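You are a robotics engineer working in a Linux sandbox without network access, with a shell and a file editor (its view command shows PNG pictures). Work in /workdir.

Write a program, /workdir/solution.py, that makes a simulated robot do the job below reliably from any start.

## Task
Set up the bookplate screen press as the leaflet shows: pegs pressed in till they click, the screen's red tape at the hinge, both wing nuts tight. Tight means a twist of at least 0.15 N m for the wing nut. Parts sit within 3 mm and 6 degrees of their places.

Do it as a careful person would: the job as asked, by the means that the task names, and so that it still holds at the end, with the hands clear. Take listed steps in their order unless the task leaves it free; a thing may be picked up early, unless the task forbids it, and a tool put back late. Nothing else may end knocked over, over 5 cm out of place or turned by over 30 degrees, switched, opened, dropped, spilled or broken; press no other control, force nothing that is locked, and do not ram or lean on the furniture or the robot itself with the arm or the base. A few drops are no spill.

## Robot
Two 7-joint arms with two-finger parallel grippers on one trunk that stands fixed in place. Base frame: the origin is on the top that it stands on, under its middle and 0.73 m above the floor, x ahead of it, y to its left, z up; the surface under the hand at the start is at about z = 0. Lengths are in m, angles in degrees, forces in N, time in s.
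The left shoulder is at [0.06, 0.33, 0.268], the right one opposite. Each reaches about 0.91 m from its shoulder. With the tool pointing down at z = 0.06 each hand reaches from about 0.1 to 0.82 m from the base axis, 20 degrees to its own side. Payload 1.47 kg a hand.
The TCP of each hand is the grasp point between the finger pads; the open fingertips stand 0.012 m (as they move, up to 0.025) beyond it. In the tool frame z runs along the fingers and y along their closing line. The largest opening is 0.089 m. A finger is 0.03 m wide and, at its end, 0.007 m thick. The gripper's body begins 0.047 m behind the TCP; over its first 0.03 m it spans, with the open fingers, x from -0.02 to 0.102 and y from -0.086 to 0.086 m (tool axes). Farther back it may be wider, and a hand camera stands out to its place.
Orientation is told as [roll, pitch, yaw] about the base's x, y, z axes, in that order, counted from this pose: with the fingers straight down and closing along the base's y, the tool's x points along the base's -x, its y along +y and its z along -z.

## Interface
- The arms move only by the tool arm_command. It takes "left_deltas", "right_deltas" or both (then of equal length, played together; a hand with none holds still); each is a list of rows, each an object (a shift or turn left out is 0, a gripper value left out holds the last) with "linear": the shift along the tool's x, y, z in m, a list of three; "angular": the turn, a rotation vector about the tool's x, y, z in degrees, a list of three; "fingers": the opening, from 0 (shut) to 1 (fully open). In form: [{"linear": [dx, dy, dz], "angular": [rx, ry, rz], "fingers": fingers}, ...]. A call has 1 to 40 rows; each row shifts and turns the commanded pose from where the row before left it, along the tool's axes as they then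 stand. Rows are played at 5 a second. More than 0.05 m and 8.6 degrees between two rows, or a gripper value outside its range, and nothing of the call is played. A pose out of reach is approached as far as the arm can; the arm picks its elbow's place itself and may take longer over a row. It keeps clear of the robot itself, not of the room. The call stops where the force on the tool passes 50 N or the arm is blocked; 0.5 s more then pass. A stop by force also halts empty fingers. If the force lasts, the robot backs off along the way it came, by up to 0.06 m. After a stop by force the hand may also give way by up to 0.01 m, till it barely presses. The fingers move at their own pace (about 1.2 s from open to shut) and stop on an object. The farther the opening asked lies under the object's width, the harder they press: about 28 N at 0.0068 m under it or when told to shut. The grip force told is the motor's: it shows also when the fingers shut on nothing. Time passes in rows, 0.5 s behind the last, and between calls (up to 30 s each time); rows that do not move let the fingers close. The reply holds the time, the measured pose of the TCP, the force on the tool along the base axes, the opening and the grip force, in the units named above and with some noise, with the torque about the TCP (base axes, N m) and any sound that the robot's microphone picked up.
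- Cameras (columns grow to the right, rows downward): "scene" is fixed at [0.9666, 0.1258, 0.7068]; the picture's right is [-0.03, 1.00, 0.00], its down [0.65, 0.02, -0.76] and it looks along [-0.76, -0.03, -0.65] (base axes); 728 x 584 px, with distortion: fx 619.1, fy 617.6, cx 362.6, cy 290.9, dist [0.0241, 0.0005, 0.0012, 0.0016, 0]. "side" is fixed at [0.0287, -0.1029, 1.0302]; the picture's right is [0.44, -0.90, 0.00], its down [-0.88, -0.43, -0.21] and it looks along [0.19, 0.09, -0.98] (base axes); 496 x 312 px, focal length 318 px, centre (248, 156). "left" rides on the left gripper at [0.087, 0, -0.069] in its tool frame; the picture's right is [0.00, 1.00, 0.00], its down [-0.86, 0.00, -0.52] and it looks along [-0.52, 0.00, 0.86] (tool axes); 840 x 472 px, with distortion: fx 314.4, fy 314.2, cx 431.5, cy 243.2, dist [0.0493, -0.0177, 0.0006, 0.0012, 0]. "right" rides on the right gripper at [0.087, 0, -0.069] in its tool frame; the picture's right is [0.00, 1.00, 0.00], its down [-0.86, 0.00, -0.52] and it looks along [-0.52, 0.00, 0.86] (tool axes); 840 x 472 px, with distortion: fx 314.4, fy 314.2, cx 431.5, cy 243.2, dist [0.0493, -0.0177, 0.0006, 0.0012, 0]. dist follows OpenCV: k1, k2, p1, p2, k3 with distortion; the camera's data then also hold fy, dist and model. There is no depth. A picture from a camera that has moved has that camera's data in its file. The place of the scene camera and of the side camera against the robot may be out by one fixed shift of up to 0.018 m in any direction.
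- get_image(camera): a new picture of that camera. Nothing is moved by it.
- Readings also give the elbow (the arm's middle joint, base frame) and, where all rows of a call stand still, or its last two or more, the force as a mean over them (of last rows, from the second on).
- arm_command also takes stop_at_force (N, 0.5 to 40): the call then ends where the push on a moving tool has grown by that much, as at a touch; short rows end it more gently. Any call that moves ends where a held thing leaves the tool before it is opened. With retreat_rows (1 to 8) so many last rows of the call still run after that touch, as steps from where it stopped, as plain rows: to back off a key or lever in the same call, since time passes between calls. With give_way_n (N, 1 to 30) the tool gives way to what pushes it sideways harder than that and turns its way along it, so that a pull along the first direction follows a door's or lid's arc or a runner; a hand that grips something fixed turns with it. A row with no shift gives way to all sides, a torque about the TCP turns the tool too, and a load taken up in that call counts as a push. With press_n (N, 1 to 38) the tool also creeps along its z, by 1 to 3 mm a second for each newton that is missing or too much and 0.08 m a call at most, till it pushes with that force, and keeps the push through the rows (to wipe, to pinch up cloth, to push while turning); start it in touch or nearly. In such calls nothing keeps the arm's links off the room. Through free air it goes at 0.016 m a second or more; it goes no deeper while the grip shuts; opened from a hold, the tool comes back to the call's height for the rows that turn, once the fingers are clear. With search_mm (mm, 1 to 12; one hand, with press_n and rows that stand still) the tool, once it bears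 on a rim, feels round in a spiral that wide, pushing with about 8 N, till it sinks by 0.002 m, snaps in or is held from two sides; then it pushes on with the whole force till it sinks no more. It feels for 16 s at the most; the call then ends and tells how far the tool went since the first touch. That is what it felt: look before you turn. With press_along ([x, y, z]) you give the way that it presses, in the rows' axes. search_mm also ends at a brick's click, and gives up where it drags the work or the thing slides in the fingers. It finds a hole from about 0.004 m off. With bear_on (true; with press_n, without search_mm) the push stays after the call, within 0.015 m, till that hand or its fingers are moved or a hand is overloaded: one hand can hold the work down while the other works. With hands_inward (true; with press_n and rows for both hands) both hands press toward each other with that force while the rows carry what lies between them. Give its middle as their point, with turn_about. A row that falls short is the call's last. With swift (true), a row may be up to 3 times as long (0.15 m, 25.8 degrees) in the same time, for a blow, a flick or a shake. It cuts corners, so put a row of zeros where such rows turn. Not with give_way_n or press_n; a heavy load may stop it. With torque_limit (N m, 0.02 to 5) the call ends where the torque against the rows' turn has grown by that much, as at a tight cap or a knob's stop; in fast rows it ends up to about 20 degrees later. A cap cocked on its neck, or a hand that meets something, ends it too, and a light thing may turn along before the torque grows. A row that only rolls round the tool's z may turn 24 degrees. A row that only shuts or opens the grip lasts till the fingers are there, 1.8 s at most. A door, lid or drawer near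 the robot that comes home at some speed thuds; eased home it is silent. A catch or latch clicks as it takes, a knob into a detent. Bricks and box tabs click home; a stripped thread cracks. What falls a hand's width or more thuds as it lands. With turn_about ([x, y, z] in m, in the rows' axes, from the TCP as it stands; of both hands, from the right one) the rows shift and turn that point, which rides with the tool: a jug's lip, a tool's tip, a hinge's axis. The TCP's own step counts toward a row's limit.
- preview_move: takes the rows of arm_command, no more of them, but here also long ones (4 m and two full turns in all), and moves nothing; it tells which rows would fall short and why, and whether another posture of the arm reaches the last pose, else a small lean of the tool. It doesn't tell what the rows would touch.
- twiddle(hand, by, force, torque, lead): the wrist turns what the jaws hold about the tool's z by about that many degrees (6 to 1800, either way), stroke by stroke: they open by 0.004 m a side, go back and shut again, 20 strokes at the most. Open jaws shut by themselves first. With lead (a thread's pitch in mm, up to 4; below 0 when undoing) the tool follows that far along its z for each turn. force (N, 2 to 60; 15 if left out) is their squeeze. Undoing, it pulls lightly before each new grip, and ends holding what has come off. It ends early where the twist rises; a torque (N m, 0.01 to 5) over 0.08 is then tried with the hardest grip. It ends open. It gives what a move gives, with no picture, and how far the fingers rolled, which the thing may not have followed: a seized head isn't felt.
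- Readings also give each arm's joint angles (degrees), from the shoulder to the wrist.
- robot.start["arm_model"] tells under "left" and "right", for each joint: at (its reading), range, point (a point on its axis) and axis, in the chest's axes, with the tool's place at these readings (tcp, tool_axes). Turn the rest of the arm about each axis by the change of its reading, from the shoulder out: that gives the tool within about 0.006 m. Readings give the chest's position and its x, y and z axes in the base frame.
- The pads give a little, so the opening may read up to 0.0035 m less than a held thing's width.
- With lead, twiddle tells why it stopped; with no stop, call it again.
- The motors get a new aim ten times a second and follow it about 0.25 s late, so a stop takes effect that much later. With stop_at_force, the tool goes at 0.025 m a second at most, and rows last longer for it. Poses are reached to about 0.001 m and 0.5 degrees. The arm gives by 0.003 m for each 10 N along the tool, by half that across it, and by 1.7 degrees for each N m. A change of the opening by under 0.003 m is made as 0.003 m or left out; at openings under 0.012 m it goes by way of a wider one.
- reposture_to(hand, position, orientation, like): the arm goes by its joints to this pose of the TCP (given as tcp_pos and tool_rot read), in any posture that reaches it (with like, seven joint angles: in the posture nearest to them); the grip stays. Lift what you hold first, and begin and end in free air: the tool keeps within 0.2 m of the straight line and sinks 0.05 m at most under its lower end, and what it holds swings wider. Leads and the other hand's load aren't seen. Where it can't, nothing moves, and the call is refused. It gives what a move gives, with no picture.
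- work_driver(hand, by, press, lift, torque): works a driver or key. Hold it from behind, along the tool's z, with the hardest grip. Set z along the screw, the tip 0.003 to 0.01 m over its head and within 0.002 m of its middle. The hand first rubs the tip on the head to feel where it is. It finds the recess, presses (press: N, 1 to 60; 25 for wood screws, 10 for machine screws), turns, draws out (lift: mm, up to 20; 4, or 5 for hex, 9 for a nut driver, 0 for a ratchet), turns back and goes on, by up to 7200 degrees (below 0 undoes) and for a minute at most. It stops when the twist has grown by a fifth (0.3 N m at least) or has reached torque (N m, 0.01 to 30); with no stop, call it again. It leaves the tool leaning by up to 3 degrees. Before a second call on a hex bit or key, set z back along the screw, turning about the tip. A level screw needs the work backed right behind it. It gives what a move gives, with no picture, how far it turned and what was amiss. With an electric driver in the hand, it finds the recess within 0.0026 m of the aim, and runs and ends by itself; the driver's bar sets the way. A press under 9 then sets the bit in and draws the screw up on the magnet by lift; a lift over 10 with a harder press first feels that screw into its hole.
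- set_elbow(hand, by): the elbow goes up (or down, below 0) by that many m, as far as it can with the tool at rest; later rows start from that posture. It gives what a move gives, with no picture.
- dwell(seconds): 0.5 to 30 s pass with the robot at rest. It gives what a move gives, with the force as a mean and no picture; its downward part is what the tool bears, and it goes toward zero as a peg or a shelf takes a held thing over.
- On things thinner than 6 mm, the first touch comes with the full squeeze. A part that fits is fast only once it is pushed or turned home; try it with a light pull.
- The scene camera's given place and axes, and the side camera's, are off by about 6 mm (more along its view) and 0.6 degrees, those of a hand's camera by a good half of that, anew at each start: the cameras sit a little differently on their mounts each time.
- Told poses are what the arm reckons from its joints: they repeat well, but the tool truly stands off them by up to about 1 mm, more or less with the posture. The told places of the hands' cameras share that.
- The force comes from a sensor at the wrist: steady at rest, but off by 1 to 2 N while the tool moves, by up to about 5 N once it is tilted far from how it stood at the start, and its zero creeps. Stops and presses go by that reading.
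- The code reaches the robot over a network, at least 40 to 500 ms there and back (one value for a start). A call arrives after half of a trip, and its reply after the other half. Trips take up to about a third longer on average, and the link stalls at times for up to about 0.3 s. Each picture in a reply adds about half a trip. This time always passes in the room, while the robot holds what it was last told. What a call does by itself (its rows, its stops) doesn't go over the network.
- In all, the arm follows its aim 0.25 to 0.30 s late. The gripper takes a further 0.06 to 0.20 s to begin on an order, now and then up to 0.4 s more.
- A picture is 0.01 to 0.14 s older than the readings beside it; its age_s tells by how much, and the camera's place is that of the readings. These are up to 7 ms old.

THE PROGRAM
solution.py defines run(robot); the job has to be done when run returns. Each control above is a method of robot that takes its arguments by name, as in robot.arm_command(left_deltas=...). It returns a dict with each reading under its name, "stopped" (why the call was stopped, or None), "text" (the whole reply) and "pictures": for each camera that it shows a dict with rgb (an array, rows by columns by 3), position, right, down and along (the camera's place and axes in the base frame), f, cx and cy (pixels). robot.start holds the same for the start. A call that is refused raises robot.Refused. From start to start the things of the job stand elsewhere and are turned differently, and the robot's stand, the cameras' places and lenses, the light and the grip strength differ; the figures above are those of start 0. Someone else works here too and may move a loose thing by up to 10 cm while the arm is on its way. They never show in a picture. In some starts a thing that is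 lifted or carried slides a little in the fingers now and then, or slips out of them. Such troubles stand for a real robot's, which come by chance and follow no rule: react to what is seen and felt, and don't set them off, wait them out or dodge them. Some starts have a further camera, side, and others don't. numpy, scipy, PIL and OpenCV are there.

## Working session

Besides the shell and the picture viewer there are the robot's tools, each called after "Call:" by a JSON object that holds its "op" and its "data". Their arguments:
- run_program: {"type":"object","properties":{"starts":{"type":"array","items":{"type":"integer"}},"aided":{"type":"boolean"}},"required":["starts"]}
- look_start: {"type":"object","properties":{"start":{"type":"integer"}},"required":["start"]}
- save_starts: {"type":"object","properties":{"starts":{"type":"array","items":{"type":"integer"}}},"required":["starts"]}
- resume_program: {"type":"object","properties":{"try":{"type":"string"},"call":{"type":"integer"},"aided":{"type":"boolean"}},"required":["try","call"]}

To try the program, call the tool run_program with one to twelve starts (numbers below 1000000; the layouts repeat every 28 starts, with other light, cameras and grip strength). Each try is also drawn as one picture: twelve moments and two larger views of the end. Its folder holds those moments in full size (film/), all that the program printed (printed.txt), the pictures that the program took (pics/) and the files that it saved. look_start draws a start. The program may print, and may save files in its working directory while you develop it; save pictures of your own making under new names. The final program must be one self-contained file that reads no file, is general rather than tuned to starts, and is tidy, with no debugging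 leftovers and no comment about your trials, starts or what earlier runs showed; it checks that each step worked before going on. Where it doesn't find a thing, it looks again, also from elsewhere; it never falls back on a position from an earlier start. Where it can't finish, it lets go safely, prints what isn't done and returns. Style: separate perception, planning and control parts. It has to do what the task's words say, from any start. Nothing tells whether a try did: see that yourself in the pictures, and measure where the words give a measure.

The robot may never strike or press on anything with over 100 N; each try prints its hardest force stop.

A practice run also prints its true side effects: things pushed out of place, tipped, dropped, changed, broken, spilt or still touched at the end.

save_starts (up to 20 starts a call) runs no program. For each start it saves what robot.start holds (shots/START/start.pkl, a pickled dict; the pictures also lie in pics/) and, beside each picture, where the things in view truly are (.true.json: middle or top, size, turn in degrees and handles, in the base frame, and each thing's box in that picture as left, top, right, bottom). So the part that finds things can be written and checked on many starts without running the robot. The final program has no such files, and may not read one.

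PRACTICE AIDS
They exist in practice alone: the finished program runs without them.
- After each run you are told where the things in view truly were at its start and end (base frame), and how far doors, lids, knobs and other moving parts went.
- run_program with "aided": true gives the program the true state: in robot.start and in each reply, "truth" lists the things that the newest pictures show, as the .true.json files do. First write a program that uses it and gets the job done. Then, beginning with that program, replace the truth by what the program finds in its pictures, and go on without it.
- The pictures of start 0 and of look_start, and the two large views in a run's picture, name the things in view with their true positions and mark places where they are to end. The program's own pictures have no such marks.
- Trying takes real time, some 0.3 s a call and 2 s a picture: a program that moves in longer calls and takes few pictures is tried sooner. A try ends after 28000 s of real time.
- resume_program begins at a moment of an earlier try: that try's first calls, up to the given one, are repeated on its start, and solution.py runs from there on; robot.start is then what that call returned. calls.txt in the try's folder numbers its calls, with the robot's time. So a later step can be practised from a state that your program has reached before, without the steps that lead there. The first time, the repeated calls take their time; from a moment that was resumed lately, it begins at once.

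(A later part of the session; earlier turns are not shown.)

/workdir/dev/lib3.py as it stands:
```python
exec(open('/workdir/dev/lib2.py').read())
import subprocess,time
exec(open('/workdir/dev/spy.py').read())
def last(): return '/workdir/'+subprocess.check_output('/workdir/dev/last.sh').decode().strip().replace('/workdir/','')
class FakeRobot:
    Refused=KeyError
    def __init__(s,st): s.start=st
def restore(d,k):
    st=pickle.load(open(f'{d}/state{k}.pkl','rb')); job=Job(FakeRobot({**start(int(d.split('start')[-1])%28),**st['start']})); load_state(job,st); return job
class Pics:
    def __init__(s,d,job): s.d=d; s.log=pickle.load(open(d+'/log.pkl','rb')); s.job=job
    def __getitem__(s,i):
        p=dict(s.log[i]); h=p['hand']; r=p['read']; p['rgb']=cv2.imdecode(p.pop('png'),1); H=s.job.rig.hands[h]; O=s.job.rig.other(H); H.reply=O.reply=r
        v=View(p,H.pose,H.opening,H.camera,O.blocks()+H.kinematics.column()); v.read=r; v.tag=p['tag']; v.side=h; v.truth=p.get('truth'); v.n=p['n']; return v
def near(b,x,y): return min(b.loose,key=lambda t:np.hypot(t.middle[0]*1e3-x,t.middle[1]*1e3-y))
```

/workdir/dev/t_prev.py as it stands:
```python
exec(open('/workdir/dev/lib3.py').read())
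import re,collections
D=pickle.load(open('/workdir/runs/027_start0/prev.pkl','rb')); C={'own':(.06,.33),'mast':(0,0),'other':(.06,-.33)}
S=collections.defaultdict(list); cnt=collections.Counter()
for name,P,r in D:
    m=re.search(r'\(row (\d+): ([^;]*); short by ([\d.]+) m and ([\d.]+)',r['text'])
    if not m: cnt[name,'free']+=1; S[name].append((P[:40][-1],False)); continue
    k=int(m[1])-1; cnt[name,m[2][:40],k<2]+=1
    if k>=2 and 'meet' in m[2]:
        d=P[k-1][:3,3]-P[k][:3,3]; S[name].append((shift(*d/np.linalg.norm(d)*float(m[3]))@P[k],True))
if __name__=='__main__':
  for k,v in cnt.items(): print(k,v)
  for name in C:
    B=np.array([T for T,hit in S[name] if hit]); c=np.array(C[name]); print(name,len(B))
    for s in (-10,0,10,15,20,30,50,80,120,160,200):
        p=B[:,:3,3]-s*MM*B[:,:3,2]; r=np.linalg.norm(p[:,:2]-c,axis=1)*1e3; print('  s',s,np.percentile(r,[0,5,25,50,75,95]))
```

```bash
cd /workdir && cat src/24_bench.py
```

```text
BOARD_CLARITY = 0.25


def locate_leaflet(views, board):
    """The leaflet's pose, from the border of its pale face against the table."""
    def contrast(poses, inner, outer):
        total = np.zeros(len(poses))
        points = np.array([transform(pose @ LEAFLET_LEAN, np.r_[inner, outer]) for pose in poses])
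        for view in views:
            pale, free = (view.sample(mask, points).reshape(len(poses), 2, -1)
                          for mask in (view.paints["steel"], view.free))
            total += ((pale[:, 0] - pale[:, 1]) * free.min(1)).sum(1)
        return poses[total.argmax()]

    def lower_edge(z):
        return box([0], range(-120, 121, 10), [z])

    def side_edges(y):
        return box([0], (-y, y), range(5, 120, 6))

    half = LEAFLET_HALF_WIDTH / MM
    pose = contrast([board @ at(x) @ turn("z", yaw) for x in range(40, 110) for yaw in range(-5, 6)],
                    lower_edge(3), lower_edge(-2))
    return contrast([pose @ at(y=y) for y in range(-130, 131)],
                    side_edges(half - 3), side_edges(half + 3))


@dataclass(eq=False)
class Thing:
    """A thing, where it was last seen, how clearly, in which views and on what level.

    A part on the press has a seat and is fast once it needs no more pressing or turning; its pose
    is in the board's frame. A thing has been visited if a camera was sent to make sure of it.
    """
    kind: Kind
    pose: np.ndarray
    score: float = 0.0
    views: list = ()
    floor: float = 0.0
    seat: np.ndarray = None
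    fast: bool = False
    visited: bool = False

    @property
    def height(self):
        """How far it stands above its seat."""
        return self.pose[2, 3] - self.seat[2, 3]

    @property
    def middle(self):
        return transform(self.pose, self.kind.shape.middle)

    @property
    def sure(self):
        """Whether it showed too clearly to be something else."""
        return self.score > self.kind.clarity + 0.37

    @property
    def roll(self):
        """How far a wing nut on its side has rolled toward one wing."""
        lying = self.kind is NUT and slant(self.pose) > 60
        return float(np.degrees(np.arctan(self.pose[2, 0] / self.pose[2, 1]))) if lying else 0.0

    @property
    def level_pose(self):
        return self.pose @ turn("z", -self.roll)

    @property
    def blocks(self):
        return self.kind.shape.blocks(self.pose)

    def overlaps(self, other):
        """Whether two things take the same room, so that one of them must be a mistake."""
        sizes = self.kind.shape.radius, other.kind.shape.radius
        alike = bool(self.kind.seats) == bool(other.kind.seats)
        return alike and max(sizes) < 2.5 * min(sizes) and (
            np.linalg.norm((self.middle - other.middle)[:2]) < 0.6 * max(sizes))


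def fit_resting(kind, sight, views, span, others, floor=0.0, keep=4):
    """The best fit of a thing that rests somehow on a line of sight, given by two points."""
    guesses = []
    for rest in kind.rests:
        middle = transform(shift(z=floor) @ rest, kind.shape.middle)
        place = sight[0] + (sight[1] - sight[0]) * (middle - sight[0])[2] / (sight[1] - sight[0])[2]
        period = kind.period if slant(rest) < 1 else 360
        guesses += [shift(*place) @ turn("z", yaw) @ shift(*-middle) @ shift(z=floor) @ rest
                    for yaw in range(0, max(1, period - 9), 10)]
    middles = np.array([transform(pose, kind.shape.middle) for pose in guesses])
    depths = np.min([block.distance(middles) for block in others], axis=0)
    guesses = [pose for pose, depth in zip(guesses, depths) if depth > min(0, depths.max() - MM)]
    return Fitter(kind.shape, guesses[0], views, others, span).search(guesses, kind.spreads,
                                                                       keep=keep)


def fit_closely(thing, sight, views, others):
    """The best fit near a known thing, with each of its rests tried by itself."""
    kind = thing.kind
    return max((fit_resting(replace(kind, rests=[rest]), sight, views,
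                            0.4 * kind.shape.radius + 4 * MM, others, thing.floor, keep=2)
                for rest in kind.rests), key=lambda fit: fit.score)


def fit_load(view, load, height_known=False):
    """Where a held part is in the tool frame now; it may have slid or swung between the pads.

    One picture does not tell a shift along the line of sight, so the part is taken to have slid
    downward unless its height is known from a touch.
    """
    pose, shape = view.tool @ load.pose, load.kind.shape
    axes = turn("z", heading(view.tool, 1) - 90)[:3, :3]
    spreads = (2, 1, 0.2, 0.5, 3, 0.5) if height_known else (0.5, 1, 2, 0.5, 3, 0.5)
    fitter = Fitter(shape, pose, [view])
    fit = fitter.refine(pose, np.minimum(spreads, (2, 1, 2, 0.5, 0.7, 0.5)), axes)
    grip = rigid(axes, transform(view.tool, (0, 0, finger_reach(load.width) - 5 * MM)))
    slides = np.arange(-3, 13, 1.5)[:, None] * MM * (axes[:, 0] if height_known else (0, 0, -1))
    guesses = [shift(*slide) @ grip @ turn("y", swing) @ invert(grip) @ pose
               for slide in slides for swing in range(-30, 31, 6)]

    def belief(fit):
        return fit.score - min(0.2, 0.015 * gap(fit.pose, pose)[1])

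    slid = fitter.refine(max(map(fitter.judge, guesses), key=belief).pose, spreads, axes)
    return invert(view.tool) @ (slid if belief(slid) > belief(fit) + 0.05 else fit).pose


def fit_offered(views, kind, pose):
    """Where a part is that one hand holds out, from views of both hands."""
    fitter = Fitter(kind.shape, pose, views, span=6 * MM)
    fit = fitter.refine(pose, (1, 1, 1, 2, 2, 2), reach=4)
    found = fitter.search([pose], (3, 3, 3, 5, 5, 5), views[-1].pose[:3, :3])
    return (found if found.score > fit.score + 0.08 else fit).pose


class Bench:
    """What is known of the press, of the things round it and of the room.

    Till the board is found, the leaflet and the wall cover all the places where they may stand.
    """
    SEARCH_ORDER = [SCREEN, PLATEN, JAW, YELLOW_PEG, BLACK_PEG, RACK, JAW_REST, SPACER, NUT,
                    SQUEEGEE]

    def __init__(self, free_to_y):
        self.board, self.loose, self.fitted = None, [], []
        self.leaflet = leaflet_blocks(shift(0.46), 0.5)
        self.walls = [Block.around(shift(0.37, free_to_y), box((0, 600), (-400, 0), (0, 900)))]

    def set_board(self, board):
        """Lays out the room round the board, which stands at the same place in it at first."""
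        self.board, self.table = board, board
        self.leaflet = leaflet_blocks(board @ at(55), 0.29)
        self.walls = [Block.around(board, box((-40, 600), (-1000, -600), (0, 900))),
                      Block.around(board, box((270, 600), (-900, 900), (0, 900)))]
        grid = transform(board, level_grid((-0.15, 0, 8 * MM), 0.6, 25 * MM)).reshape(-1, 3)
        self.grid = grid[self.inset(grid) > 0]
        self.seen = np.zeros(len(self.grid))

    def inset(self, points):
        """How far some points lie inside the table's edge."""
        local = transform(invert(self.table), points)[:, :2]
        return np.minimum(local - TABLE_TOP.min(0)[:2], TABLE_TOP.max(0)[:2] - local).min(1)

    def fitted_blocks(self, but=None):
        return [block for part in self.fitted if part is not but
                for block in part.kind.shape.blocks(self.board @ part.pose)]

    def press_blocks(self, but=None):
        return [] if self.board is None else BOARD.blocks(self.board) + self.fitted_blocks(but)

    def loose_blocks(self, but=None):
        return [block for thing in self.loose if thing is not but for block in thing.blocks]

    def blocks(self, but=None):
        """Everything that stands on the table."""
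        return MAST + self.leaflet + self.press_blocks(but) + self.loose_blocks(but)

    def known(self, kind):
        return [thing for thing in self.loose if thing.kind is kind]

    def part_in(self, seat):
        return next((part for part in self.fitted if part.seat is seat), None)

    def missing(self, kind):
        """How many things of a kind are neither on the press nor surely known to lie somewhere."""
        counted = self.fitted + [thing for thing in self.loose if thing.sure]
        return max(0, max(1, len(kind.seats)) - sum(thing.kind is kind for thing in counted))

    def doubt(self, place):
        """Marks the surroundings of a place as wanting a new look."""
        away = np.linalg.norm((self.grid - place)[:, :2], axis=1)
        self.seen = np.where(away < 0.16, np.minimum(self.seen, 6 * (away - 0.16)), self.seen)

    def next_to_see(self, reachable):
        """The middle of the patch of open table that most wants a look; it then counts as tried."""
        bare = np.min([block.distance(self.grid) for block in self.blocks() + self.walls], 0) > 0
        want = np.exp(-2 * self.seen) * bare * reachable(self.grid)
        near = np.linalg.norm(self.grid[:, None, :2] - self.grid[:, :2], axis=2) < 0.08
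        best = ((near @ want) * np.sqrt(want)).argmax()
        self.seen += 0.3 * near[best]
        return self.grid[best]

    def measure_board(self, views, blocks=()):
        """The board's pose as the arm that took some close views reckons it there, or None."""
        fitter = Fitter(BOARD, self.board, views, [*self.fitted_blocks(), *self.loose_blocks(),
                                                   *blocks], span=25 * MM)
        spreads = (2, 2, 0.7, 0.15, 0.15, 0.7)
        fit = max((fitter.refine(self.board, spreads, reach=reach) for reach in (3, 8)),
                  key=lambda fit: fit.edge)
        if fit.edge < BOARD_CLARITY:
            fit = fitter.search([self.board @ turn("z", yaw) for yaw in range(-6, 7, 3)], spreads)
        if fit.edge < BOARD_CLARITY:
            return None
        self.board = shift(*fit.pose[:2, 3]) @ turn("z", heading(fit.pose))
        return fit.pose

    def inspect(self, part, view):
        """Measures a part that was set into its seat; tells whether it is there."""
        kind, seat, board = part.kind, part.seat, self.measure_board([view])
        if board is None:
            return False
        fitter = Fitter(kind.shape, board @ seat, [view], self.blocks(but=part))
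        turns = range(0, 180, 10) if kind is NUT else [0]
        guesses = [board @ seat @ shift(z=height) @ turn("z", yaw)
                   for height in np.arange(0, kind.play + MM, 1.5 * MM) for yaw in turns]
        best = sorted(map(fitter.judge, guesses), key=lambda fit: -fit.score)[:3]
        fit = max((fitter.refine(guess.pose, (0.5, 0.5, 1.5, 1, 1, 3), reach=2.5) for guess in best),
                  key=lambda fit: fit.score)
        if not fit.convinces(kind, expected=True):
            return False
        part.pose = invert(board) @ fit.pose
        return True

    def remeasure(self, thing, view):
        """Measures a thing anew in a close view; tells whether it is still there."""
        kind, others = thing.kind, self.blocks(but=thing)
        close = Fitter(kind.shape, thing.pose, [view], others)
        sight, views = (view.eye, thing.middle), [view, *thing.views]
        known = Fitter(kind.shape, thing.pose, views, others).refine(thing.pose, kind.spreads)
        found = fit_closely(thing, sight, views, others)
        joint = found if found.score > known.score + 0.04 else known
        fit = close.refine(joint.pose, np.minimum(kind.spreads, (2, 2, 0.5, 2, 2, 4)))
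        alone = fit_closely(thing, sight, [view], others) if thing.views else found
        if alone.score > fit.score + 0.15:
            fit, views = alone, [view]
        if not fit.convinces(kind, expected=True):
            self.forget(thing)
            return False
        thing.pose, thing.score, thing.views = fit.pose, fit.score, views[:2]
        return True

    def forget(self, thing):
        self.loose.remove(thing)
        self.doubt(thing.middle)

    def review(self, view):
        """Checks the things that a view should show; then looks for missing ones."""
        for thing in list(self.loose):
            kind, distance = thing.kind, np.linalg.norm(view.eye - thing.middle)
            if view.shows(thing.middle[None])[0] and distance < 0.4:
                fitter = Fitter(kind.shape, thing.pose, [view], self.blocks(but=thing))
                fit = fitter.refine(thing.pose, kind.spreads, reach=5)
                if fit.share > 0.7 and fit.edge < 0.75 * kind.clarity:
                    self.forget(thing)
                elif fit.share > 0.7 and distance < 0.26 and not thing.sure:
                    self.remeasure(thing, view)
        self.discover([view])

    def discover(self, views):
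        """Looks in some views for all the things that are missing."""
        for by_colour in (True, False):
            for kind in self.SEARCH_ORDER:
                if self.missing(kind):
                    self._discover(kind, views, by_colour)
        for view in views:
            closeness = np.minimum(1, (0.27 / np.linalg.norm(self.grid - view.eye, axis=1)) ** 2)
            self.seen += closeness * view.shows(self.grid, self.blocks() + view.robot)

    def _discover(self, kind, views, by_colour):
        radius, blocks, found = kind.shape.radius, self.blocks(), []
        seeds = sorted((seed for view in views for seed in self._seeds(kind, view, by_colour)),
                       key=lambda seed: seed[0] + 0.2 * seed[1])
        for _, misfit, place, view in seeds[:12]:
            if all(np.linalg.norm((thing.middle - place)[:2]) > radius or thing.score < 1
                   for thing in found):
                witnesses = sorted((v for v in views if v is not view and v.shows(place[None])[0]),
                                   key=lambda v: np.linalg.norm(v.eye - place))[:1]
                fit = fit_resting(kind, (view.eye, place), [view] + witnesses,
                                  (0.4 + misfit) * radius + 2 * MM, blocks)
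                thing = Thing(kind, fit.pose, fit.score * min(1.0, fit.share + 0.2),
                              [view] + witnesses)
                if fit.convinces(kind) and all(block.distance(thing.middle) > 6 * MM
                                               for block in view.robot):
                    found.append(thing)
        for thing in sorted(found, key=lambda thing: -thing.score):
            rivals = [other for other in self.loose if other.overlaps(thing)]
            if self.missing(kind) and all(other.score < thing.score for other in rivals):
                self.loose = [other for other in self.loose if other not in rivals] + [thing]
        unsure = [thing for thing in self.known(kind) if not thing.sure]
        for thing in sorted(unsure, key=lambda thing: -thing.score)[self.missing(kind):]:
            self.loose.remove(thing)

    def _seeds(self, kind, view, by_colour):
        """Places of patches in a view that no known thing explains and that have the right size."""
        on_furniture = by_colour and kind.seats
        covers = (MAST + self.leaflet + self.press_blocks() + view.robot
                  + [block for thing in self.loose if thing.kind.seats or not on_furniture
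                     for block in thing.blocks])
        unexplained = (np.uint8(view.free) & view.cover([transform(self.table, TABLE_TOP)])
                       & (1 - view.cover([block.corners for block in covers], 3)))
        mask = view.paints[kind.paint] if by_colour else np.linalg.norm(view.edges, axis=2) > 0.5
        mask = cv2.morphologyEx(np.uint8(mask) & unexplained, cv2.MORPH_CLOSE, disc(3))
        height = transform(kind.rests[0], kind.shape.middle)[2]
        for contour in cv2.findContours(mask, cv2.RETR_EXTERNAL, cv2.CHAIN_APPROX_SIMPLE)[0]:
            if len(contour) > 3:
                rim = np.float32(view.ground(contour.astype(float), height)[:, :2])
                middle, sides, _ = cv2.minAreaRect(rim)
                size = np.hypot(*sides) / (2 * kind.shape.radius)
                if 0.4 < size < 1.9 and min(sides) > 0.15 * kind.shape.radius:
                    place = np.r_[middle, height]
                    yield np.linalg.norm(view.eye - place), abs(size - 1), place, view
```

```bash
cd /workdir && export OMP_NUM_THREADS=1 && cat /tmp/tail.py; python3 dev/t_prev.py; cat dev/spy.py; cat dev/rec.py
```

```text
def run(robot):
    job=Job(robot); rig=job.rig
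    for hand in sorted(rig.hands.values(), key=lambda hand: hand.sign * hand.pose[1, 3]): rig.park(hand)
    H=rig.hands['left']; rig.move(H,shift(.33,.2,.22)@turn('z',150)@DOWN); H.raise_elbow()
    rnd=np.random.default_rng(1); out=[]; K=H.kinematics
    for name,c,n in (('own',(.06,.33),260),('mast',(0,0),200),('other',(.06,-.33),140)):
        k=0
        while k<n:
            az=rnd.uniform(-110,60) if name=='own' else rnd.uniform(-40,90) if name=='mast' else rnd.uniform(0,100)
            lean=rnd.uniform(25,70) if name=='own' else rnd.uniform(0,55); ld=az+rnd.uniform(-100,100); z=rnd.uniform(.02,.09) if rnd.random()<.7 else rnd.uniform(.09,.25)
            R=turn('z',ld)@turn('y',lean)@turn('z',rnd.choice([0,180]) if lean>15 else rnd.uniform(0,360))@DOWN
            rs=np.arange(.222,.072,-.004) if name!='other' else np.arange(.29,.1,-.005)
            P=[shift(c[0]+r*np.cos(np.radians(az)),c[1]+r*np.sin(np.radians(az)),z)@R for r in rs]
            q,ok=K.solve(np.array([P[0],P[22]]))
            if not ok.all() or K.strain(q).max()>1: continue
            marks=[H.aim,raised(backed(P[0],.06),.04)]+P
            rows=[dict(zip(("linear","angular"),(p.tolist() for p in difference(a,b)))) for a,b in zip(marks,marks[1:])][:40]
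            try: r=robot.preview_move(left_deltas=rows)
            except robot.Refused as e: r={'text':'REFUSED '+str(e)}
            out.append((name,marks[1:],{a:v for a,v in r.items() if a!='pictures'})); k+=1
    pickle.dump(out,open('prev.pkl','wb'))
    for o in out[:2]: print(o[2]['text'][:700])
('own', "the arm would meet the robot's body", False) 215
('own', "the arm would meet the robot's body", True) 37
('own', 'the arm would meet the other arm', True) 1
('own', 'free') 7
('mast', 'free') 100
('mast', "the arm would meet the robot's body", False) 73
('mast', "the arm would meet the robot's body", True) 12
('mast', 'the arm would meet the other arm', True) 6
('mast', 'the arm would meet the other arm', False) 7
('mast', 'the arm is stretched', True) 1
('mast', 'joint 2, 7 at its end (1 is at the shoul', False) 1
('other', 'the arm would meet the other arm', False) 62
('other', 'the arm is stretched', True) 5
('other', "the arm would meet the robot's body", False) 45
('other', "the arm would meet the robot's body", True) 20
('other', 'free') 6
('other', 'joint 7 at its end (1 is at the shoulder', True) 1
('other', 'joint 7 at its end (1 is at the shoulder', False) 1
own 215
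  s -10 [ 69.6  76.  102.8 119.8 131.3 153. ]
  s 0 [ 77.   82.7 107.  124.  134.  153.3]
  s 10 [ 84.4  90.6 112.9 127.1 137.1 153.2]
  s 15 [ 88.1  94.1 116.3 128.7 138.7 153. ]
  s 20 [ 91.8  97.6 118.9 130.4 140.2 153.3]
  s 30 [ 97.2 104.3 124.6 135.  143.9 154. ]
  s 50 [106.4 119.4 134.2 143.1 153.1 160.5]
  s 80 [119.3 136.8 148.5 158.3 167.7 180.1]
  s 120 [136.4 154.5 166.8 182.  192.7 213.7]
  s 160 [153.6 168.5 185.4 206.7 223.3 248.1]
  s 200 [170.7 184.5 205.8 232.1 253.6 283. ]
mast 80
  s -10 [ 69.9  76.4  82.4  94.5 111.7 154.4]
  s 0 [ 77.   77.   85.7  95.5 112.  154.5]
  s 10 [ 77.4  80.8  88.9  96.  112.7 157.5]
  s 15 [ 77.7  81.5  90.7  96.8 113.5 159.5]
  s 20 [ 77.9  81.7  91.7  98.3 114.2 161.5]
  s 30 [ 78.3  82.1  93.8 101.6 116.9 165.5]
  s 50 [ 79.2  83.   98.7 109.  121.9 173.4]
  s 80 [ 79.7  84.6 102.9 117.5 134.3 185.2]
  s 120 [ 79.6  86.9 109.9 126.7 154.4 200.5]
  s 160 [ 79.5  89.8 116.5 138.1 173.  216. ]
  s 200 [ 79.4  93.1 122.4 153.7 194.8 239.1]
other 107
  s -10 [100.9 109.9 129.7 153.1 174.8 226.3]
  s 0 [108.  116.3 133.  156.  175.  227. ]
  s 10 [114.3 120.2 135.8 158.5 175.4 227.7]
  s 15 [117.5 122.5 136.9 159.5 176.9 228.1]
  s 20 [120.7 125.8 138.  160.1 177.3 228.4]
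  s 30 [124.8 130.4 142.3 163.4 177.7 229.2]
  s 50 [129.9 140.4 149.8 168.8 187.  230.8]
  s 80 [137.7 149.1 161.1 172.5 198.1 235.1]
  s 120 [148.1 158.6 171.3 182.7 213.4 255.2]
  s 160 [156.4 165.3 178.8 194.5 232.2 272.6]
  s 200 [159.2 169.9 184.7 207.2 249.4 298.7]
KINDS={k.name:k for k in STEPS+[RACK,JAW_REST]}
class Pk(pickle.Pickler):
    def persistent_id(s,o): return ('K',o.name) if isinstance(o,Kind) else None
class Up(pickle.Unpickler):
    def persistent_load(s,p): return KINDS[p[1]]
    def find_class(s,m,n): return globals()[n] if n in('Thing','Block','Camera','Load') else super().find_class(m,n)
def plain(o): return {k:v for k,v in o.__dict__.items()}
def dump_state(job,robot,k):
    b=job.bench; B=lambda L:[(x.pose,x.half,x.radius) for x in L]; T=lambda L:[(t.kind.name,t.pose,t.score,t.floor) for t in L]
    st=dict(k=k,t=robot.last['t'],n=robot.n,board=b.board,table=b.table,leaflet=B(b.leaflet),seen=b.seen,loose=T(b.loose),fitted=T(b.fitted),
            hands={s:(h.camera.mount,h.camera.white,h.aim) for s,h in job.rig.hands.items()},start={a:robot.start[a] for a in('arm_model','chest axes','chest position')})
    pickle.dump(st,open(f'state{k}.pkl','wb'))
def load_state(job,st):
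    b=job.bench; b.set_board(st['table']); b.board=st['board']; b.leaflet=[Block(*x) for x in st['leaflet']]; b.seen=st['seen']
    b.loose[:]=[Thing(KINDS[n],p,s,(),f) for n,p,s,f in st['loose']]; b.fitted[:]=[Thing(KINDS[n],p,s,(),f,min(KINDS[n].seats,key=lambda S:gap(S,p)[0]),True) for n,p,s,f in st['fitted']]
    for s,h in job.rig.hands.items(): h.camera.mount,h.camera.white,h.aim=st['hands'][s]
def pz(T): return f"{T[:3,3]*1e3} h{heading(T):.1f} s{slant(T):.1f}"
def dz(a,b): l,r=difference(a,b); return f"{l*1e3}{r}"
def spy(robot):
    G=globals()
    def wrap(owner,name,post=None,pre=None):
        f=G[name] if owner is None else getattr(owner,name)
        def g(*a,**k):
            x=pre(*a,**k) if pre else None; t=time.process_time(); r=f(*a,**k)
            if post: robot.note(name,post(r,x,*a,**k),f'cpu{time.process_time()-t:.1f}')
            return r
        if owner is None: G[name]=g
        else: setattr(owner,name,g)
    def tr(kind,P):
        key={'jaw':'clamp','wing nut':'wing','yellow peg':'yellow','black peg':'black'}.get(kind.name,kind.name)
        c=[t for t in robot.truth or [] if key in t['name']]
        if not c: return ''
        t=min(c,key=lambda t:np.linalg.norm(np.array(t['centre'])-P)); return f"TRUE d{(P-t['centre'])*1e3} y{t.get('yaw')} t{t.get('tilt')}"
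    wrap(None,'fit_load',lambda r,x,v,l,*a:f"{l.kind.name} {a} {dz(l.pose,r)} {tr(l.kind,transform(v.tool@r,l.kind.shape.middle))}")
    wrap(None,'fit_offered',lambda r,x,v,k,p:f"{dz(p,r)} {tr(k,transform(r,k.shape.middle))}")
    wrap(Bench,'measure_board',lambda r,x,b,*a,**k:'NONE' if r is None else f"{dz(x,r)} {pz(r)} e{Fitter(BOARD,r,a[0],b.fitted_blocks()+b.loose_blocks()+list(a[1] if len(a)>1 else [])).judge(r).edge:.2f}",lambda b,*a,**k:b.board)
    wrap(Bench,'remeasure',lambda r,x,b,t,v:f"{t.kind.name} {r} {dz(x[0],t.pose)} sc{x[1]:.2f}>{t.score:.2f} {'roll%.0f'%t.roll if t.roll else ''} {tr(t.kind,t.middle)}",lambda b,t,v:(t.pose,t.score))
    wrap(Bench,'inspect',lambda r,x,b,p,v:f"{p.kind.name} {r} {dz(p.seat,p.pose)} {tr(p.kind,transform(b.board,p.middle))}")
    wrap(Hand,'wrench',lambda r,x,h,*a:f"{r} in {robot.n-x} calls, left {h.twist:.2f}",lambda *a:robot.n)
    wrap(Handler,'_level',None,lambda s,h,n:robot.note('LEVEL',n.roll))
    wrap(Bench,'forget',lambda r,x,b,t:f"{t.kind.name} {t.middle*1e3}")
    wrap(Bench,'discover',lambda r,x,b,v:' '.join(f"{t.kind.name}{(t.middle*1e3).round()}{t.score:.2f}" for t in b.loose if t not in x)+' missing:'+','.join(k.name for k in STEPS if b.missing(k)),lambda b,v:list(b.loose))
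    wrap(Handler,'pick_up',None,lambda s,t,p:robot.note('PICK',t.kind.name,t.middle*1e3,p.side,f'cost{p.cost:.1f} slant{slant(p.tool):.0f} open{p.opening*1e3:.0f}'))
    wrap(Handler,'hand_over',None,lambda *a:robot.note('HANDOVER'))
    wrap(Handler,'lay_down',None,lambda *a:robot.note('LAYDOWN'))
    wrap(Hand,'lower',lambda r,x,h,g,l,*a,**k:f"limit{l} above{r*1e3:.1f} off{(h.pose-g)[:2,3]*1e3} F{h.force} click{int(h.clicked)}")
    if 'more_spies' in G: more_spies(robot,wrap,tr)
def run(robot):
    robot=Rec(robot); st=None; t0=time.time()
    if RESUME:
        st=pickle.load(open(RESUME,'rb')); robot.start={**robot.start,**st['start']}; robot.n=st['n']
    spy(robot); job=Job(robot); P=print
    globals()['print']=lambda *a:(P(*a),robot.note('PRINT',*a))
    try:
        if st: load_state(job,st)
        for k,(name,action) in enumerate(job.steps()):
            if st and k<=st['k']: continue
            if k>LAST: break
            robot.tag=name; robot.note('STEP',k,name)
            if not job.attempt(name,action): P('GAVE UP',name); break
            dump_state(job,robot,k); robot.note('STATE',k,'call',robot.n)
        job.finish()
    except BaseException: P(traceback.format_exc()[-700:])
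    finally: robot.save(); P(f'real {time.time()-t0:.0f}s cpu {time.process_time():.0f}s')

# ---------------- dev only
import pickle, time, traceback, os
np.set_printoptions(precision=1,suppress=True,linewidth=200)
class Rec:
    def __init__(s,robot): s.r=robot; s.start=robot.start; s.Refused=robot.Refused; s.log=[]; s.last=robot.start; s.n=0; s.tag=''; s.calls=[]; s.truth=None
    def __getattr__(s,name):
        def call(**k):
            s.n+=1; r=getattr(s.r,name)(**k)
            if name=='get_image':
                h=k['camera']; p=dict(r['pictures'][h]); p['png']=cv2.imencode('.png',p.pop('rgb'))[1]
                p.update(tag=s.tag,n=s.n,hand=h,read={a:v for a,v in s.last.items() if a not in('pictures','text','truth','arm_model')},truth=r.get('truth')); s.log.append(p); s.truth=r.get('truth')
                s.calls.append(f"{s.n} PIC {h[0]} #{len(s.log)-1}")
            elif name!='preview_move':
                s.last=r
                h=k.get('hand') or ('left' if 'left_deltas' in k else 'right' if 'right_deltas' in k else None) or getattr(s,'h','left'); s.h=h
                ex={a:(v[-70:] if isinstance(v,str) else v) for a,v in r.items() if not (a.startswith('left_') or a.startswith('right_') or a.startswith('stopped in') or a in('text','truth','pictures','chest position','chest axes','t','stops so far') or 'joints allow' in a or 'mean' in a or name=='set_elbow') and v is not None}
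                opt={a:v for a,v in k.items() if 'deltas' not in a and a not in('hand','position','orientation','like','seconds','by')}
                s.calls.append(f"{s.n} {r['t']} {name[:5]} {h[0]} {len(k.get(h+'_deltas',[]))} {opt} p{np.array(r[h+'_tcp_pos'])*1e3} r{r[h+'_tool_rot']} F{r[h+'_force']} M{r[h+'_moment']} w{r[h+'_grip_width']*1e3:.1f}/{r[h+'_finger_force']} q{np.round(r[h+'_joint angles']).astype(int)} {ex}")
            else: s.calls.append(f"{s.n} preview {r['text'][:150]}")
            return r
        return call
    def note(s,*a): s.calls.append('# '+' '.join(map(str,a)))
    def save(s): pickle.dump(s.log,open('log.pkl','wb')); open('trace.txt','w').write('\n'.join(s.calls)+'\n')
```

```bash
cd /workdir && cat src/20_perception.py src/22_fit.py; cat dev/lib3.py dev/nt.sh dev/tr.sh dev/ed.py
```

```text
# ======================================================================================
# Perception
# ======================================================================================

EDGE_STEP = 0.03

# Ranges of hue, saturation and value, with the press board as white.
PAINTS = {"yellow": ((42, 62), (0.55, 1), (0.3, 9)),
          "black": ((0, 360), (0, 0.45), (0, 0.3)),
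          "red": ((345, 372), (0.35, 1), (0.25, 9)),
          "teal": ((180, 205), (0.25, 1), (0.2, 9)),
          "blue": ((206, 235), (0.25, 1), (0.2, 9)),
          "white": ((0, 360), (0, 0.18), (0.55, 9)),
          "steel": ((0, 360), (0, 0.22), (0.25, 9)),
          "pine": ((30, 48), (0.25, 0.62), (0.7, 9)),
          "beech": ((17, 33), (0.35, 1), (0.15, 9)),
          "orange": ((17, 38), (0.62, 1), (0.2, 9))}


@dataclass
class Camera:
    """What is known of a hand camera beyond its told data.

    The mount is its offset from its told place (shift and rotation vector); white is the colour
    in which it shows the press board.
    """
    mount: np.ndarray = field(default_factory=lambda: np.zeros(6))
    white: np.ndarray = field(default_factory=lambda: np.full(3, 180.0))


class View:
    """A picture of a hand camera with the geometry to measure in it.

    robot lists the blocks of the robot's other parts as they stood at that moment.
    """

    def __init__(self, picture, tool, opening, camera, robot=()):
        self.rgb = picture["rgb"]
        axes = np.array([picture["right"], picture["down"], picture["along"]]).T
        self.told = rigid(Rotation.from_matrix(axes).as_matrix(), picture["position"])
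        self.focus = np.array([picture["f"], picture.get("fy", picture["f"])])
        self.middle = np.array([picture["cx"], picture["cy"]])
        self.lens = np.array(picture.get("dist", np.zeros(5)), float)
        self.tool, self.opening, self.camera = tool, opening, camera
        self.robot = list(robot)
        self.remount(camera.mount)

    def remount(self, mount):
        self.pose = self.told @ nudge(mount)

    @property
    def eye(self):
        return self.pose[:3, 3]

    def project(self, points):
        local = (np.asarray(points) - self.eye) @ self.pose[:3, :3]
        flat = np.clip(local[..., :2] / np.maximum(local[..., 2:], MM), -30, 30)
        x, y = flat[..., 0], flat[..., 1]
        k1, k2, p1, p2, k3 = self.lens
        square = np.minimum(x * x + y * y, 3.0)
        radial = 1 + square * (k1 + square * (k2 + square * k3))
        bent = np.stack([x * radial + 2 * p1 * x * y + p2 * (square + 2 * x * x),
                         y * radial + 2 * p2 * x * y + p1 * (square + 2 * y * y)], -1)
        return bent * self.focus + self.middle

    def rays(self, pixels):
        bent = (np.reshape(pixels, (-1, 1, 2)) - self.middle) / self.focus
        flat = cv2.undistortPoints(bent, np.eye(3), self.lens).reshape(-1, 2)
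        return np.c_[flat, np.ones(len(flat))] @ self.pose[:3, :3].T

    def ground(self, pixels, height):
        """Where the lines of sight of some pixels meet a level plane."""
        rays = self.rays(pixels)
        return self.eye + rays * ((height - self.eye[2]) / rays[:, 2:])

    def sample(self, image, points):
        """Looks up a grid of points in an image of this view; outside it reads zero."""
        return look_up(image, self.project(points))

    def cover(self, solids, grow=0):
        """The mask of the pixels that some convex solids cover."""
        mask = np.zeros(self.rgb.shape[:2], np.uint8)
        shares = np.linspace(0, 1, 9)[:, None, None, None]
        for corners in solids:
            if len(corners) <= 8:
                corners = (corners * shares + corners[:, None] * (1 - shares)).reshape(-1, 3)
            corners = corners[(corners - self.eye) @ self.pose[:3, 2] > 0.01]
            if len(corners) > 2:
                hull = cv2.convexHull(np.int32(self.project(corners) * 8))
                cv2.fillConvexPoly(mask, hull, 1, shift=3)
        return cv2.dilate(mask, disc(grow)) if grow else mask

    @cached_property
    def free(self):
        """The mask of the pixels that the own hand leaves free."""
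        hand = finger_boxes(self.opening) + HAND_BOXES[:1]
        mask = 1 - self.cover([transform(self.tool, corners) for corners in hand], 3)
        return np.float32(np.pad(mask[3:-3, 3:-3], 3))

    def shows(self, points, blocks=()):
        """Which points are in the picture and not hidden by the hand or by some blocks."""
        if not len(points):
            return np.zeros(0, bool)
        shown = self.sample(self.free, points[None])[0] > 0.99
        for block in blocks:
            shown &= ~block.hides(points, self.eye)
        return shown

    @cached_property
    def tones(self):
        """The picture, a little smoothed, with the dark tones spread out."""
        return cv2.GaussianBlur(np.float32(self.rgb / self.camera.white) ** 0.7, (0, 0), 0.6)

    @cached_property
    def edges(self):
        """How sharp an edge runs through each pixel, as a vector at twice its normal's angle."""
        dx, dy = (cv2.Scharr(self.tones, -1, *order) / 32 for order in ((1, 0), (0, 1)))
        doubled = np.dstack([(dx * dx - dy * dy).sum(2), (2 * dx * dy).sum(2)])
        return doubled / (np.linalg.norm(doubled, axis=2, keepdims=True) + EDGE_STEP ** 2)

    @cached_property
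    def paints(self):
        """A mask for each paint."""
        balanced = cv2.GaussianBlur(np.float32(self.rgb / self.camera.white), (0, 0), 0.7)
        hue, saturation, value = cv2.split(cv2.cvtColor(balanced, cv2.COLOR_RGB2HSV))
        return {name: np.uint8(((hue - hues[0]) % 360 <= hues[1] - hues[0])
                                 & (saturations[0] <= saturation) & (saturation <= saturations[1])
                                 & (values[0] <= value) & (value <= values[1]))
                for name, (hues, saturations, values) in PAINTS.items()}


def look_up(image, pixels):
    """Reads an image at a grid of pixels; outside it reads zero."""
    return cv2.remap(np.asarray(image, np.float32), np.float32(pixels), None, cv2.INTER_LINEAR)


def disc(radius):
    return cv2.getStructuringElement(cv2.MORPH_ELLIPSE, (2 * radius + 1,) * 2)


def level_grid(middle, half, pitch):
    """A level, square grid of points; rows run along x, columns along y."""
    ticks = np.arange(-round(half / pitch), round(half / pitch) + 1) * pitch
    x, y = np.meshgrid(ticks, ticks, indexing="ij")
    return np.stack([x, y, 0 * x], -1) + middle


def ring_match(view, grid, pitch):
    """How well the surroundings of each grid point look like one of the board's printed rings."""
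    radii = np.linalg.norm(level_grid(np.zeros(3), 12 * MM, pitch), axis=2)
    pattern = 1 - np.exp(-((radii - RING_RADIUS) / (1.1 * MM + 0.3 * pitch)) ** 2)
    pattern[radii < 3 * MM] = 0
    patch = cv2.copyMakeBorder(view.sample(view.rgb[..., 2], grid), *[len(radii) // 2] * 4,
                               cv2.BORDER_REPLICATE)
    return cv2.matchTemplate(patch, pattern.astype(np.float32), cv2.TM_CCOEFF_NORMED)


def spot_board(view):
    """The rough pose of the empty board from the pattern of its rings, or None."""
    pitch = 1 * MM
    grid = level_grid(np.r_[view.eye[:2], BOARD_TOP], 0.33, pitch)
    match = ring_match(view, grid, pitch) * (view.sample(view.free, grid) > 0.99)
    match = np.clip(cv2.dilate(match, disc(2)) - 0.3, 0, 0.35)
    middle, best = RINGS.mean(0) * (1, 1, 0), (0, None)
    for yaw in range(-40, 41, 2):
        steps = np.rint(transform(turn("z", yaw), RINGS - middle)[:, :2] / pitch).astype(int)
        total = cv2.blur(sum(np.roll(match, -step, (0, 1)) for step in steps), (3, 3))
        if total.max() > best[0]:
            place = grid.reshape(-1, 3)[total.argmax()] * (1, 1, 0)
            best = (total.max(), shift(*place) @ turn("z", yaw) @ shift(*-middle))
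    return best[1] if best[0] > 1.1 else None


def measure_ring(view, guess):
    """The pixel of the middle of the ring near a point, or None."""
    pitch = 0.5 * MM
    grid = level_grid(guess, 24 * MM, pitch)
    match = ring_match(view, grid, pitch)
    if match.max() < 0.55:
        return None
    middle = grid.reshape(-1, 3)[match.argmax()].copy()
    angles = np.linspace(0, 2 * np.pi, 48, endpoint=False)
    spokes = np.c_[np.cos(angles), np.sin(angles), 0 * angles]
    radii = RING_RADIUS + np.linspace(-3, 3, 61) * MM
    for _ in range(3):
        profiles = view.sample(view.rgb[..., 2], middle + spokes[:, None] * radii[:, None])
        ink = np.percentile(profiles, 80, axis=1)[:, None] - profiles
        ink = np.maximum(ink - 0.25 * ink.max(1, keepdims=True), 1e-6)
        found = (ink * radii).sum(1) / ink.sum(1)
        design = spokes + (0, 0, 1)
        circle = np.linalg.lstsq(design, found, rcond=None)[0]
        middle[:2] += circle[:2]
    return view.project(middle) if np.std(design @ circle - found) < 0.3 * MM else None


def calibrate(camera, views, board):
    """Finds a camera's mount and white from several views of the empty board.

    Returns the board's pose as this camera's arm reckons it, or None if the views do not agree.
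    """
    sightings = [(view, ring, pixel) for view in views for ring in RINGS
                 if (pixel := measure_ring(view, transform(board, ring))) is not None]
    if len(sightings) < 12:
        return None
    spreads = np.array([4 * MM] * 3 + [0.01] * 3 + [0.05, 0.05, 1 * MM, 0.1])

    def moved(values):
        return board @ nudge(np.r_[values[6:9], 0, 0, values[9]])

    def misses(values):
        for view in views:
            view.remount(values[:6])
        errors = [view.project(transform(moved(values), ring)) - pixel
                  for view, ring, pixel in sightings]
        return np.r_[np.ravel(errors) / 0.4, values / spreads]

    solution = least_squares(misses, np.zeros(10), x_scale=spreads, loss="soft_l1")
    if np.median(np.abs(misses(solution.x))) > 2:
        return None
    camera.mount, board = solution.x[:6], moved(solution.x)
    blank = transform(board, level_grid((-0.16, -0.02, BOARD_TOP), 20 * MM, 2 * MM))
    colours = np.concatenate([view.sample(view.rgb, blank) for view in views])
    camera.white = np.median(colours, axis=(0, 1))
    return board


class Sketch:
    """How a shape at some pose would look in a view, given the blocks that may hide it."""

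    def __init__(self, view, shape, pose, others=()):
        self.view, self.shape, self.pose, self.others = view, shape, pose, others
        self.eye = transform(invert(pose), view.eye)
        drawn = shape.outline(self.eye)
        self.drawn = drawn[self._shown(shape.points[drawn])]
        self.points = transform(pose, shape.points[self.drawn])
        self.pixels = view.project(self.points)
        ahead = view.project(self.points + MM * shape.tangents[self.drawn] @ pose[:3, :3].T)
        along = ahead - self.pixels
        lengths = np.linalg.norm(along, axis=1) + 1e-9
        self.along = along / lengths[:, None]
        self.across = self.along[:, ::-1] * (1, -1)
        self.weights = lengths / lengths.max(initial=1e-9)
        self.share = len(self.drawn) / max(1, len(drawn))

    def _shown(self, points):
        return self.view.shows(transform(self.pose, points), self.others)

    def _moved(self, points, shifts):
        """Pixels of some points, for each of several small shifts."""
        pixels = self.view.project(points + np.vstack([np.zeros(3), MM * np.eye(3)])[:, None])
        return pixels[0] + np.tensordot(shifts / MM, pixels[1:] - pixels[0], 1)

    def edge_match(self, shifts=np.zeros((1, 3)), edges=None):
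        """For each shift of the shape, how well its outline lies on edges of the picture."""
        if not len(self.points):
            return np.zeros(len(shifts))
        x, y = self.across.T
        wanted = np.c_[x * x - y * y, 2 * x * y] * (self.weights / self.weights.sum())[:, None]
        found = look_up(self.view.edges if edges is None else edges,
                        self._moved(self.points, shifts))
        return found.reshape(len(shifts), -1) @ wanted.ravel()

    def paint_match(self, shifts=np.zeros((1, 3))):
        """For each shift of the shape, the share of its surface that has the right colour."""
        total, count = np.zeros(len(shifts)), 0
        for paint, dabs in self.shape.dabs.items():
            dabs = dabs[~self.shape.hides(dabs, self.eye)]
            dabs = dabs[self._shown(dabs)]
            if len(dabs):
                pixels = self._moved(transform(self.pose, dabs), shifts)
                total += look_up(self.view.paints[paint], pixels).sum(1) / len(dabs) ** 0.5
                count += len(dabs) ** 0.5
        return total / max(1, count)

    def edge_offsets(self, reach):
        """How far across the outline the picture's edge lies at each point, and how clear it is."""
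        ticks = np.arange(-np.ceil(4 * reach) - 2, np.ceil(4 * reach) + 3) / 2
        lines = self.pixels[:, None] + self.across[:, None] * ticks[:, None]
        tones = sum(look_up(self.view.tones, lines + side * self.along[:, None])
                    for side in (-1, 0, 1)) / 3
        slopes, ticks = np.linalg.norm(tones[:, 2:] - tones[:, :-2], axis=2), ticks[1:-1]
        before, at, after, ticks = slopes[:, :-2], slopes[:, 1:-1], slopes[:, 2:], ticks[1:-1]
        clear = at ** 2 / (at ** 2 + EDGE_STEP ** 2) * ((at >= before) & (at > after))
        best = (clear * at ** 0.3 * np.exp(-0.5 * (ticks / reach) ** 2)).argmax(1)
        before, at, after, clear = (rows[np.arange(len(best)), best]
                                    for rows in (before, at, after, clear))
        fraction = (after - before) / np.maximum(8 * at - 4 * (before + after), 1e-6)
        return ticks[best] + fraction, clear

    def equations(self, tries, reach):
        """How each of some poses moves the outline's points, how they should move, and weights."""
        moved = self.view.project([transform(pose, self.shape.points[self.drawn]) for pose in tries])
        offsets, clear = self.edge_offsets(reach)
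        return (((moved - self.pixels) * self.across).sum(2).T, offsets,
                clear * self.weights * min(2, 150 / len(offsets)))


@dataclass
class Fit:
    """A pose of a shape with how well its edges and its colours agree with the pictures."""
    pose: np.ndarray
    edge: float
    paint: float
    share: float

    @property
    def score(self):
        return (self.edge + 0.5 * self.paint) * min(1.0, 0.5 + self.share)

    def convinces(self, kind, expected=False):
        """Whether a thing of that kind is there; colour counts for less where it is expected."""
        return (self.edge > kind.clarity and self.paint > (0.05 if expected else 0.3)
                and self.share > 0.4)


class Fitter:
    """Fits a shape that is somewhere near a pose to some views, with blocks that may hide it."""

    def __init__(self, shape, near, views, blocks=(), span=10 * MM):
        self.shape, self.views, self.span = shape, views, span
        self.middle = transform(near, shape.middle)
        self.hiders = []
        for view in views:
            line = np.linspace(self.middle, view.eye, 30)
            self.hiders.append([block for block in [*blocks, *view.robot]
                                if block.distance(line).min() < shape.radius + span + 10 * MM])

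    def sketches(self, pose):
        return [Sketch(view, self.shape, pose, hiders)
                for view, hiders in zip(self.views, self.hiders)]

    def judge(self, pose):
        sketches = self.sketches(pose)
        shares = np.array([sketch.share for sketch in sketches]) + 1e-9
        matches = [(sketch.edge_match()[0], sketch.paint_match()[0]) for sketch in sketches]
        return Fit(pose, *np.average(matches, axis=0, weights=shares), shares.max())

    def refine(self, pose, spreads, axes=np.eye(3), reach=3.0):
        """Moves the shape till its outline lies on the edges that are within reach (pixels).

        The spreads tell how far it may shift (mm) along and turn (degrees) about the given axes.
        """
        frame = rigid(axes, transform(pose, self.shape.middle))
        units = np.array(spreads) * np.repeat([MM, np.radians(1)], 3)
        inside, values = invert(frame) @ pose, np.zeros(6)
        for reach in np.geomspace(reach, 0.9, 6):
            pose, *tries = [frame @ nudge((values + 0.01 * step) * units) @ inside
                            for step in np.vstack([np.zeros(6), np.eye(6)])]
            rows = [sketch.equations(tries, reach) for sketch in self.sketches(pose)
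                    if len(sketch.points) > 5]
            if not rows:
                break
            moves, offsets, weights = map(np.concatenate, zip(*rows))
            slopes, step = moves / 0.01, np.zeros(6)
            for scale in (reach, 0.6 * reach, 0.4 * reach, 0.4 * reach):
                trust = weights / (1 + ((offsets - slopes @ step) / scale) ** 2)
                step = np.linalg.solve(slopes.T * trust @ slopes + np.eye(6),
                                       slopes.T * trust @ offsets - values)
            values += step
        return self.judge(frame @ nudge(values * units) @ inside)

    def search(self, guesses, spreads, axes=np.eye(3), keep=4):
        """The best fit among some poses, each of which may be off by the span along two axes."""
        blur = max(1 * MM, 0.05 * self.shape.radius)
        shifts = level_grid(np.zeros(3), self.span, max(blur, self.span / 12))
        shifts = shifts.reshape(-1, 3) @ axes.T
        widths = [blur * view.focus[0] / np.linalg.norm(view.eye - self.middle)
                  for view in self.views]
        fields = [cv2.GaussianBlur(view.edges, (0, 0), width)
                  for view, width in zip(self.views, widths)]
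        ranked = []
        for pose in guesses:
            sketches = self.sketches(pose)
            scores = sum(sketch.share * (sketch.edge_match(shifts, edges)
                                         + 0.5 * sketch.paint_match(shifts))
                         for sketch, edges in zip(sketches, fields))
            scores /= sum(sketch.share for sketch in sketches) + 0.05
            ranked.append((scores.max(), shift(*shifts[scores.argmax()]) @ pose))
        starts = []
        for _, pose in sorted(ranked, key=lambda entry: -entry[0]):
            if len(starts) < keep and all(np.any(np.greater(gap(pose, other), (10 * MM, 24)))
                                          for other in starts):
                starts.append(pose)
        return max((self.refine(pose, spreads, axes, max(3, *widths)) for pose in starts),
                   key=lambda fit: fit.score)
exec(open('/workdir/dev/lib2.py').read())
import subprocess,time
exec(open('/workdir/dev/spy.py').read())
def last(): return '/workdir/'+subprocess.check_output('/workdir/dev/last.sh').decode().strip().replace('/workdir/','')
class FakeRobot:
    Refused=KeyError
    def __init__(s,st): s.start=st
def restore(d,k):
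    st=pickle.load(open(f'{d}/state{k}.pkl','rb')); job=Job(FakeRobot({**start(int(d.split('start')[-1])%28),**st['start']})); load_state(job,st); return job
class Pics:
    def __init__(s,d,job): s.d=d; s.log=pickle.load(open(d+'/log.pkl','rb')); s.job=job
    def __getitem__(s,i):
        p=dict(s.log[i]); h=p['hand']; r=p['read']; p['rgb']=cv2.imdecode(p.pop('png'),1); H=s.job.rig.hands[h]; O=s.job.rig.other(H); H.reply=O.reply=r
        v=View(p,H.pose,H.opening,H.camera,O.blocks()+H.kinematics.column()); v.read=r; v.tag=p['tag']; v.side=h; v.truth=p.get('truth'); v.n=p['n']; return v
def near(b,x,y): return min(b.loose,key=lambda t:np.hypot(t.middle[0]*1e3-x,t.middle[1]*1e3-y))
#!/bin/bash
# notes of a run
d=${D:-$(/workdir/dev/last.sh)}
grep '^#' $d/trace.txt | sed -e 's/  */ /g; s/\[ /[/g; s/ \]/]/g; s/^# //; s/ cpu0\.[0-9]//' | grep -v '^discover missing:$' | cut -c1-${W:-220}
#!/bin/bash
# compact trace
d=${D:-$(/workdir/dev/last.sh)}
sed -e "s/arm_c //; s/ {}//g; s/q\[[^]]*\]//; s/'stops so far': [0-9]*//; s/the commanded pose is now the measured one//; s/, / /g; s/  */ /g" $d/trace.txt | grep -v '^# go True' | cut -c1-${W:-330}
def sub(path,*pairs):
    p='/workdir/'+path; s=open(p).read()
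    for a,b in zip(pairs[::2],pairs[1::2]):
        assert s.count(a)==1,(path,s.count(a),a[:80]); s=s.replace(a,b)
    open(p,'w').write(s)
```

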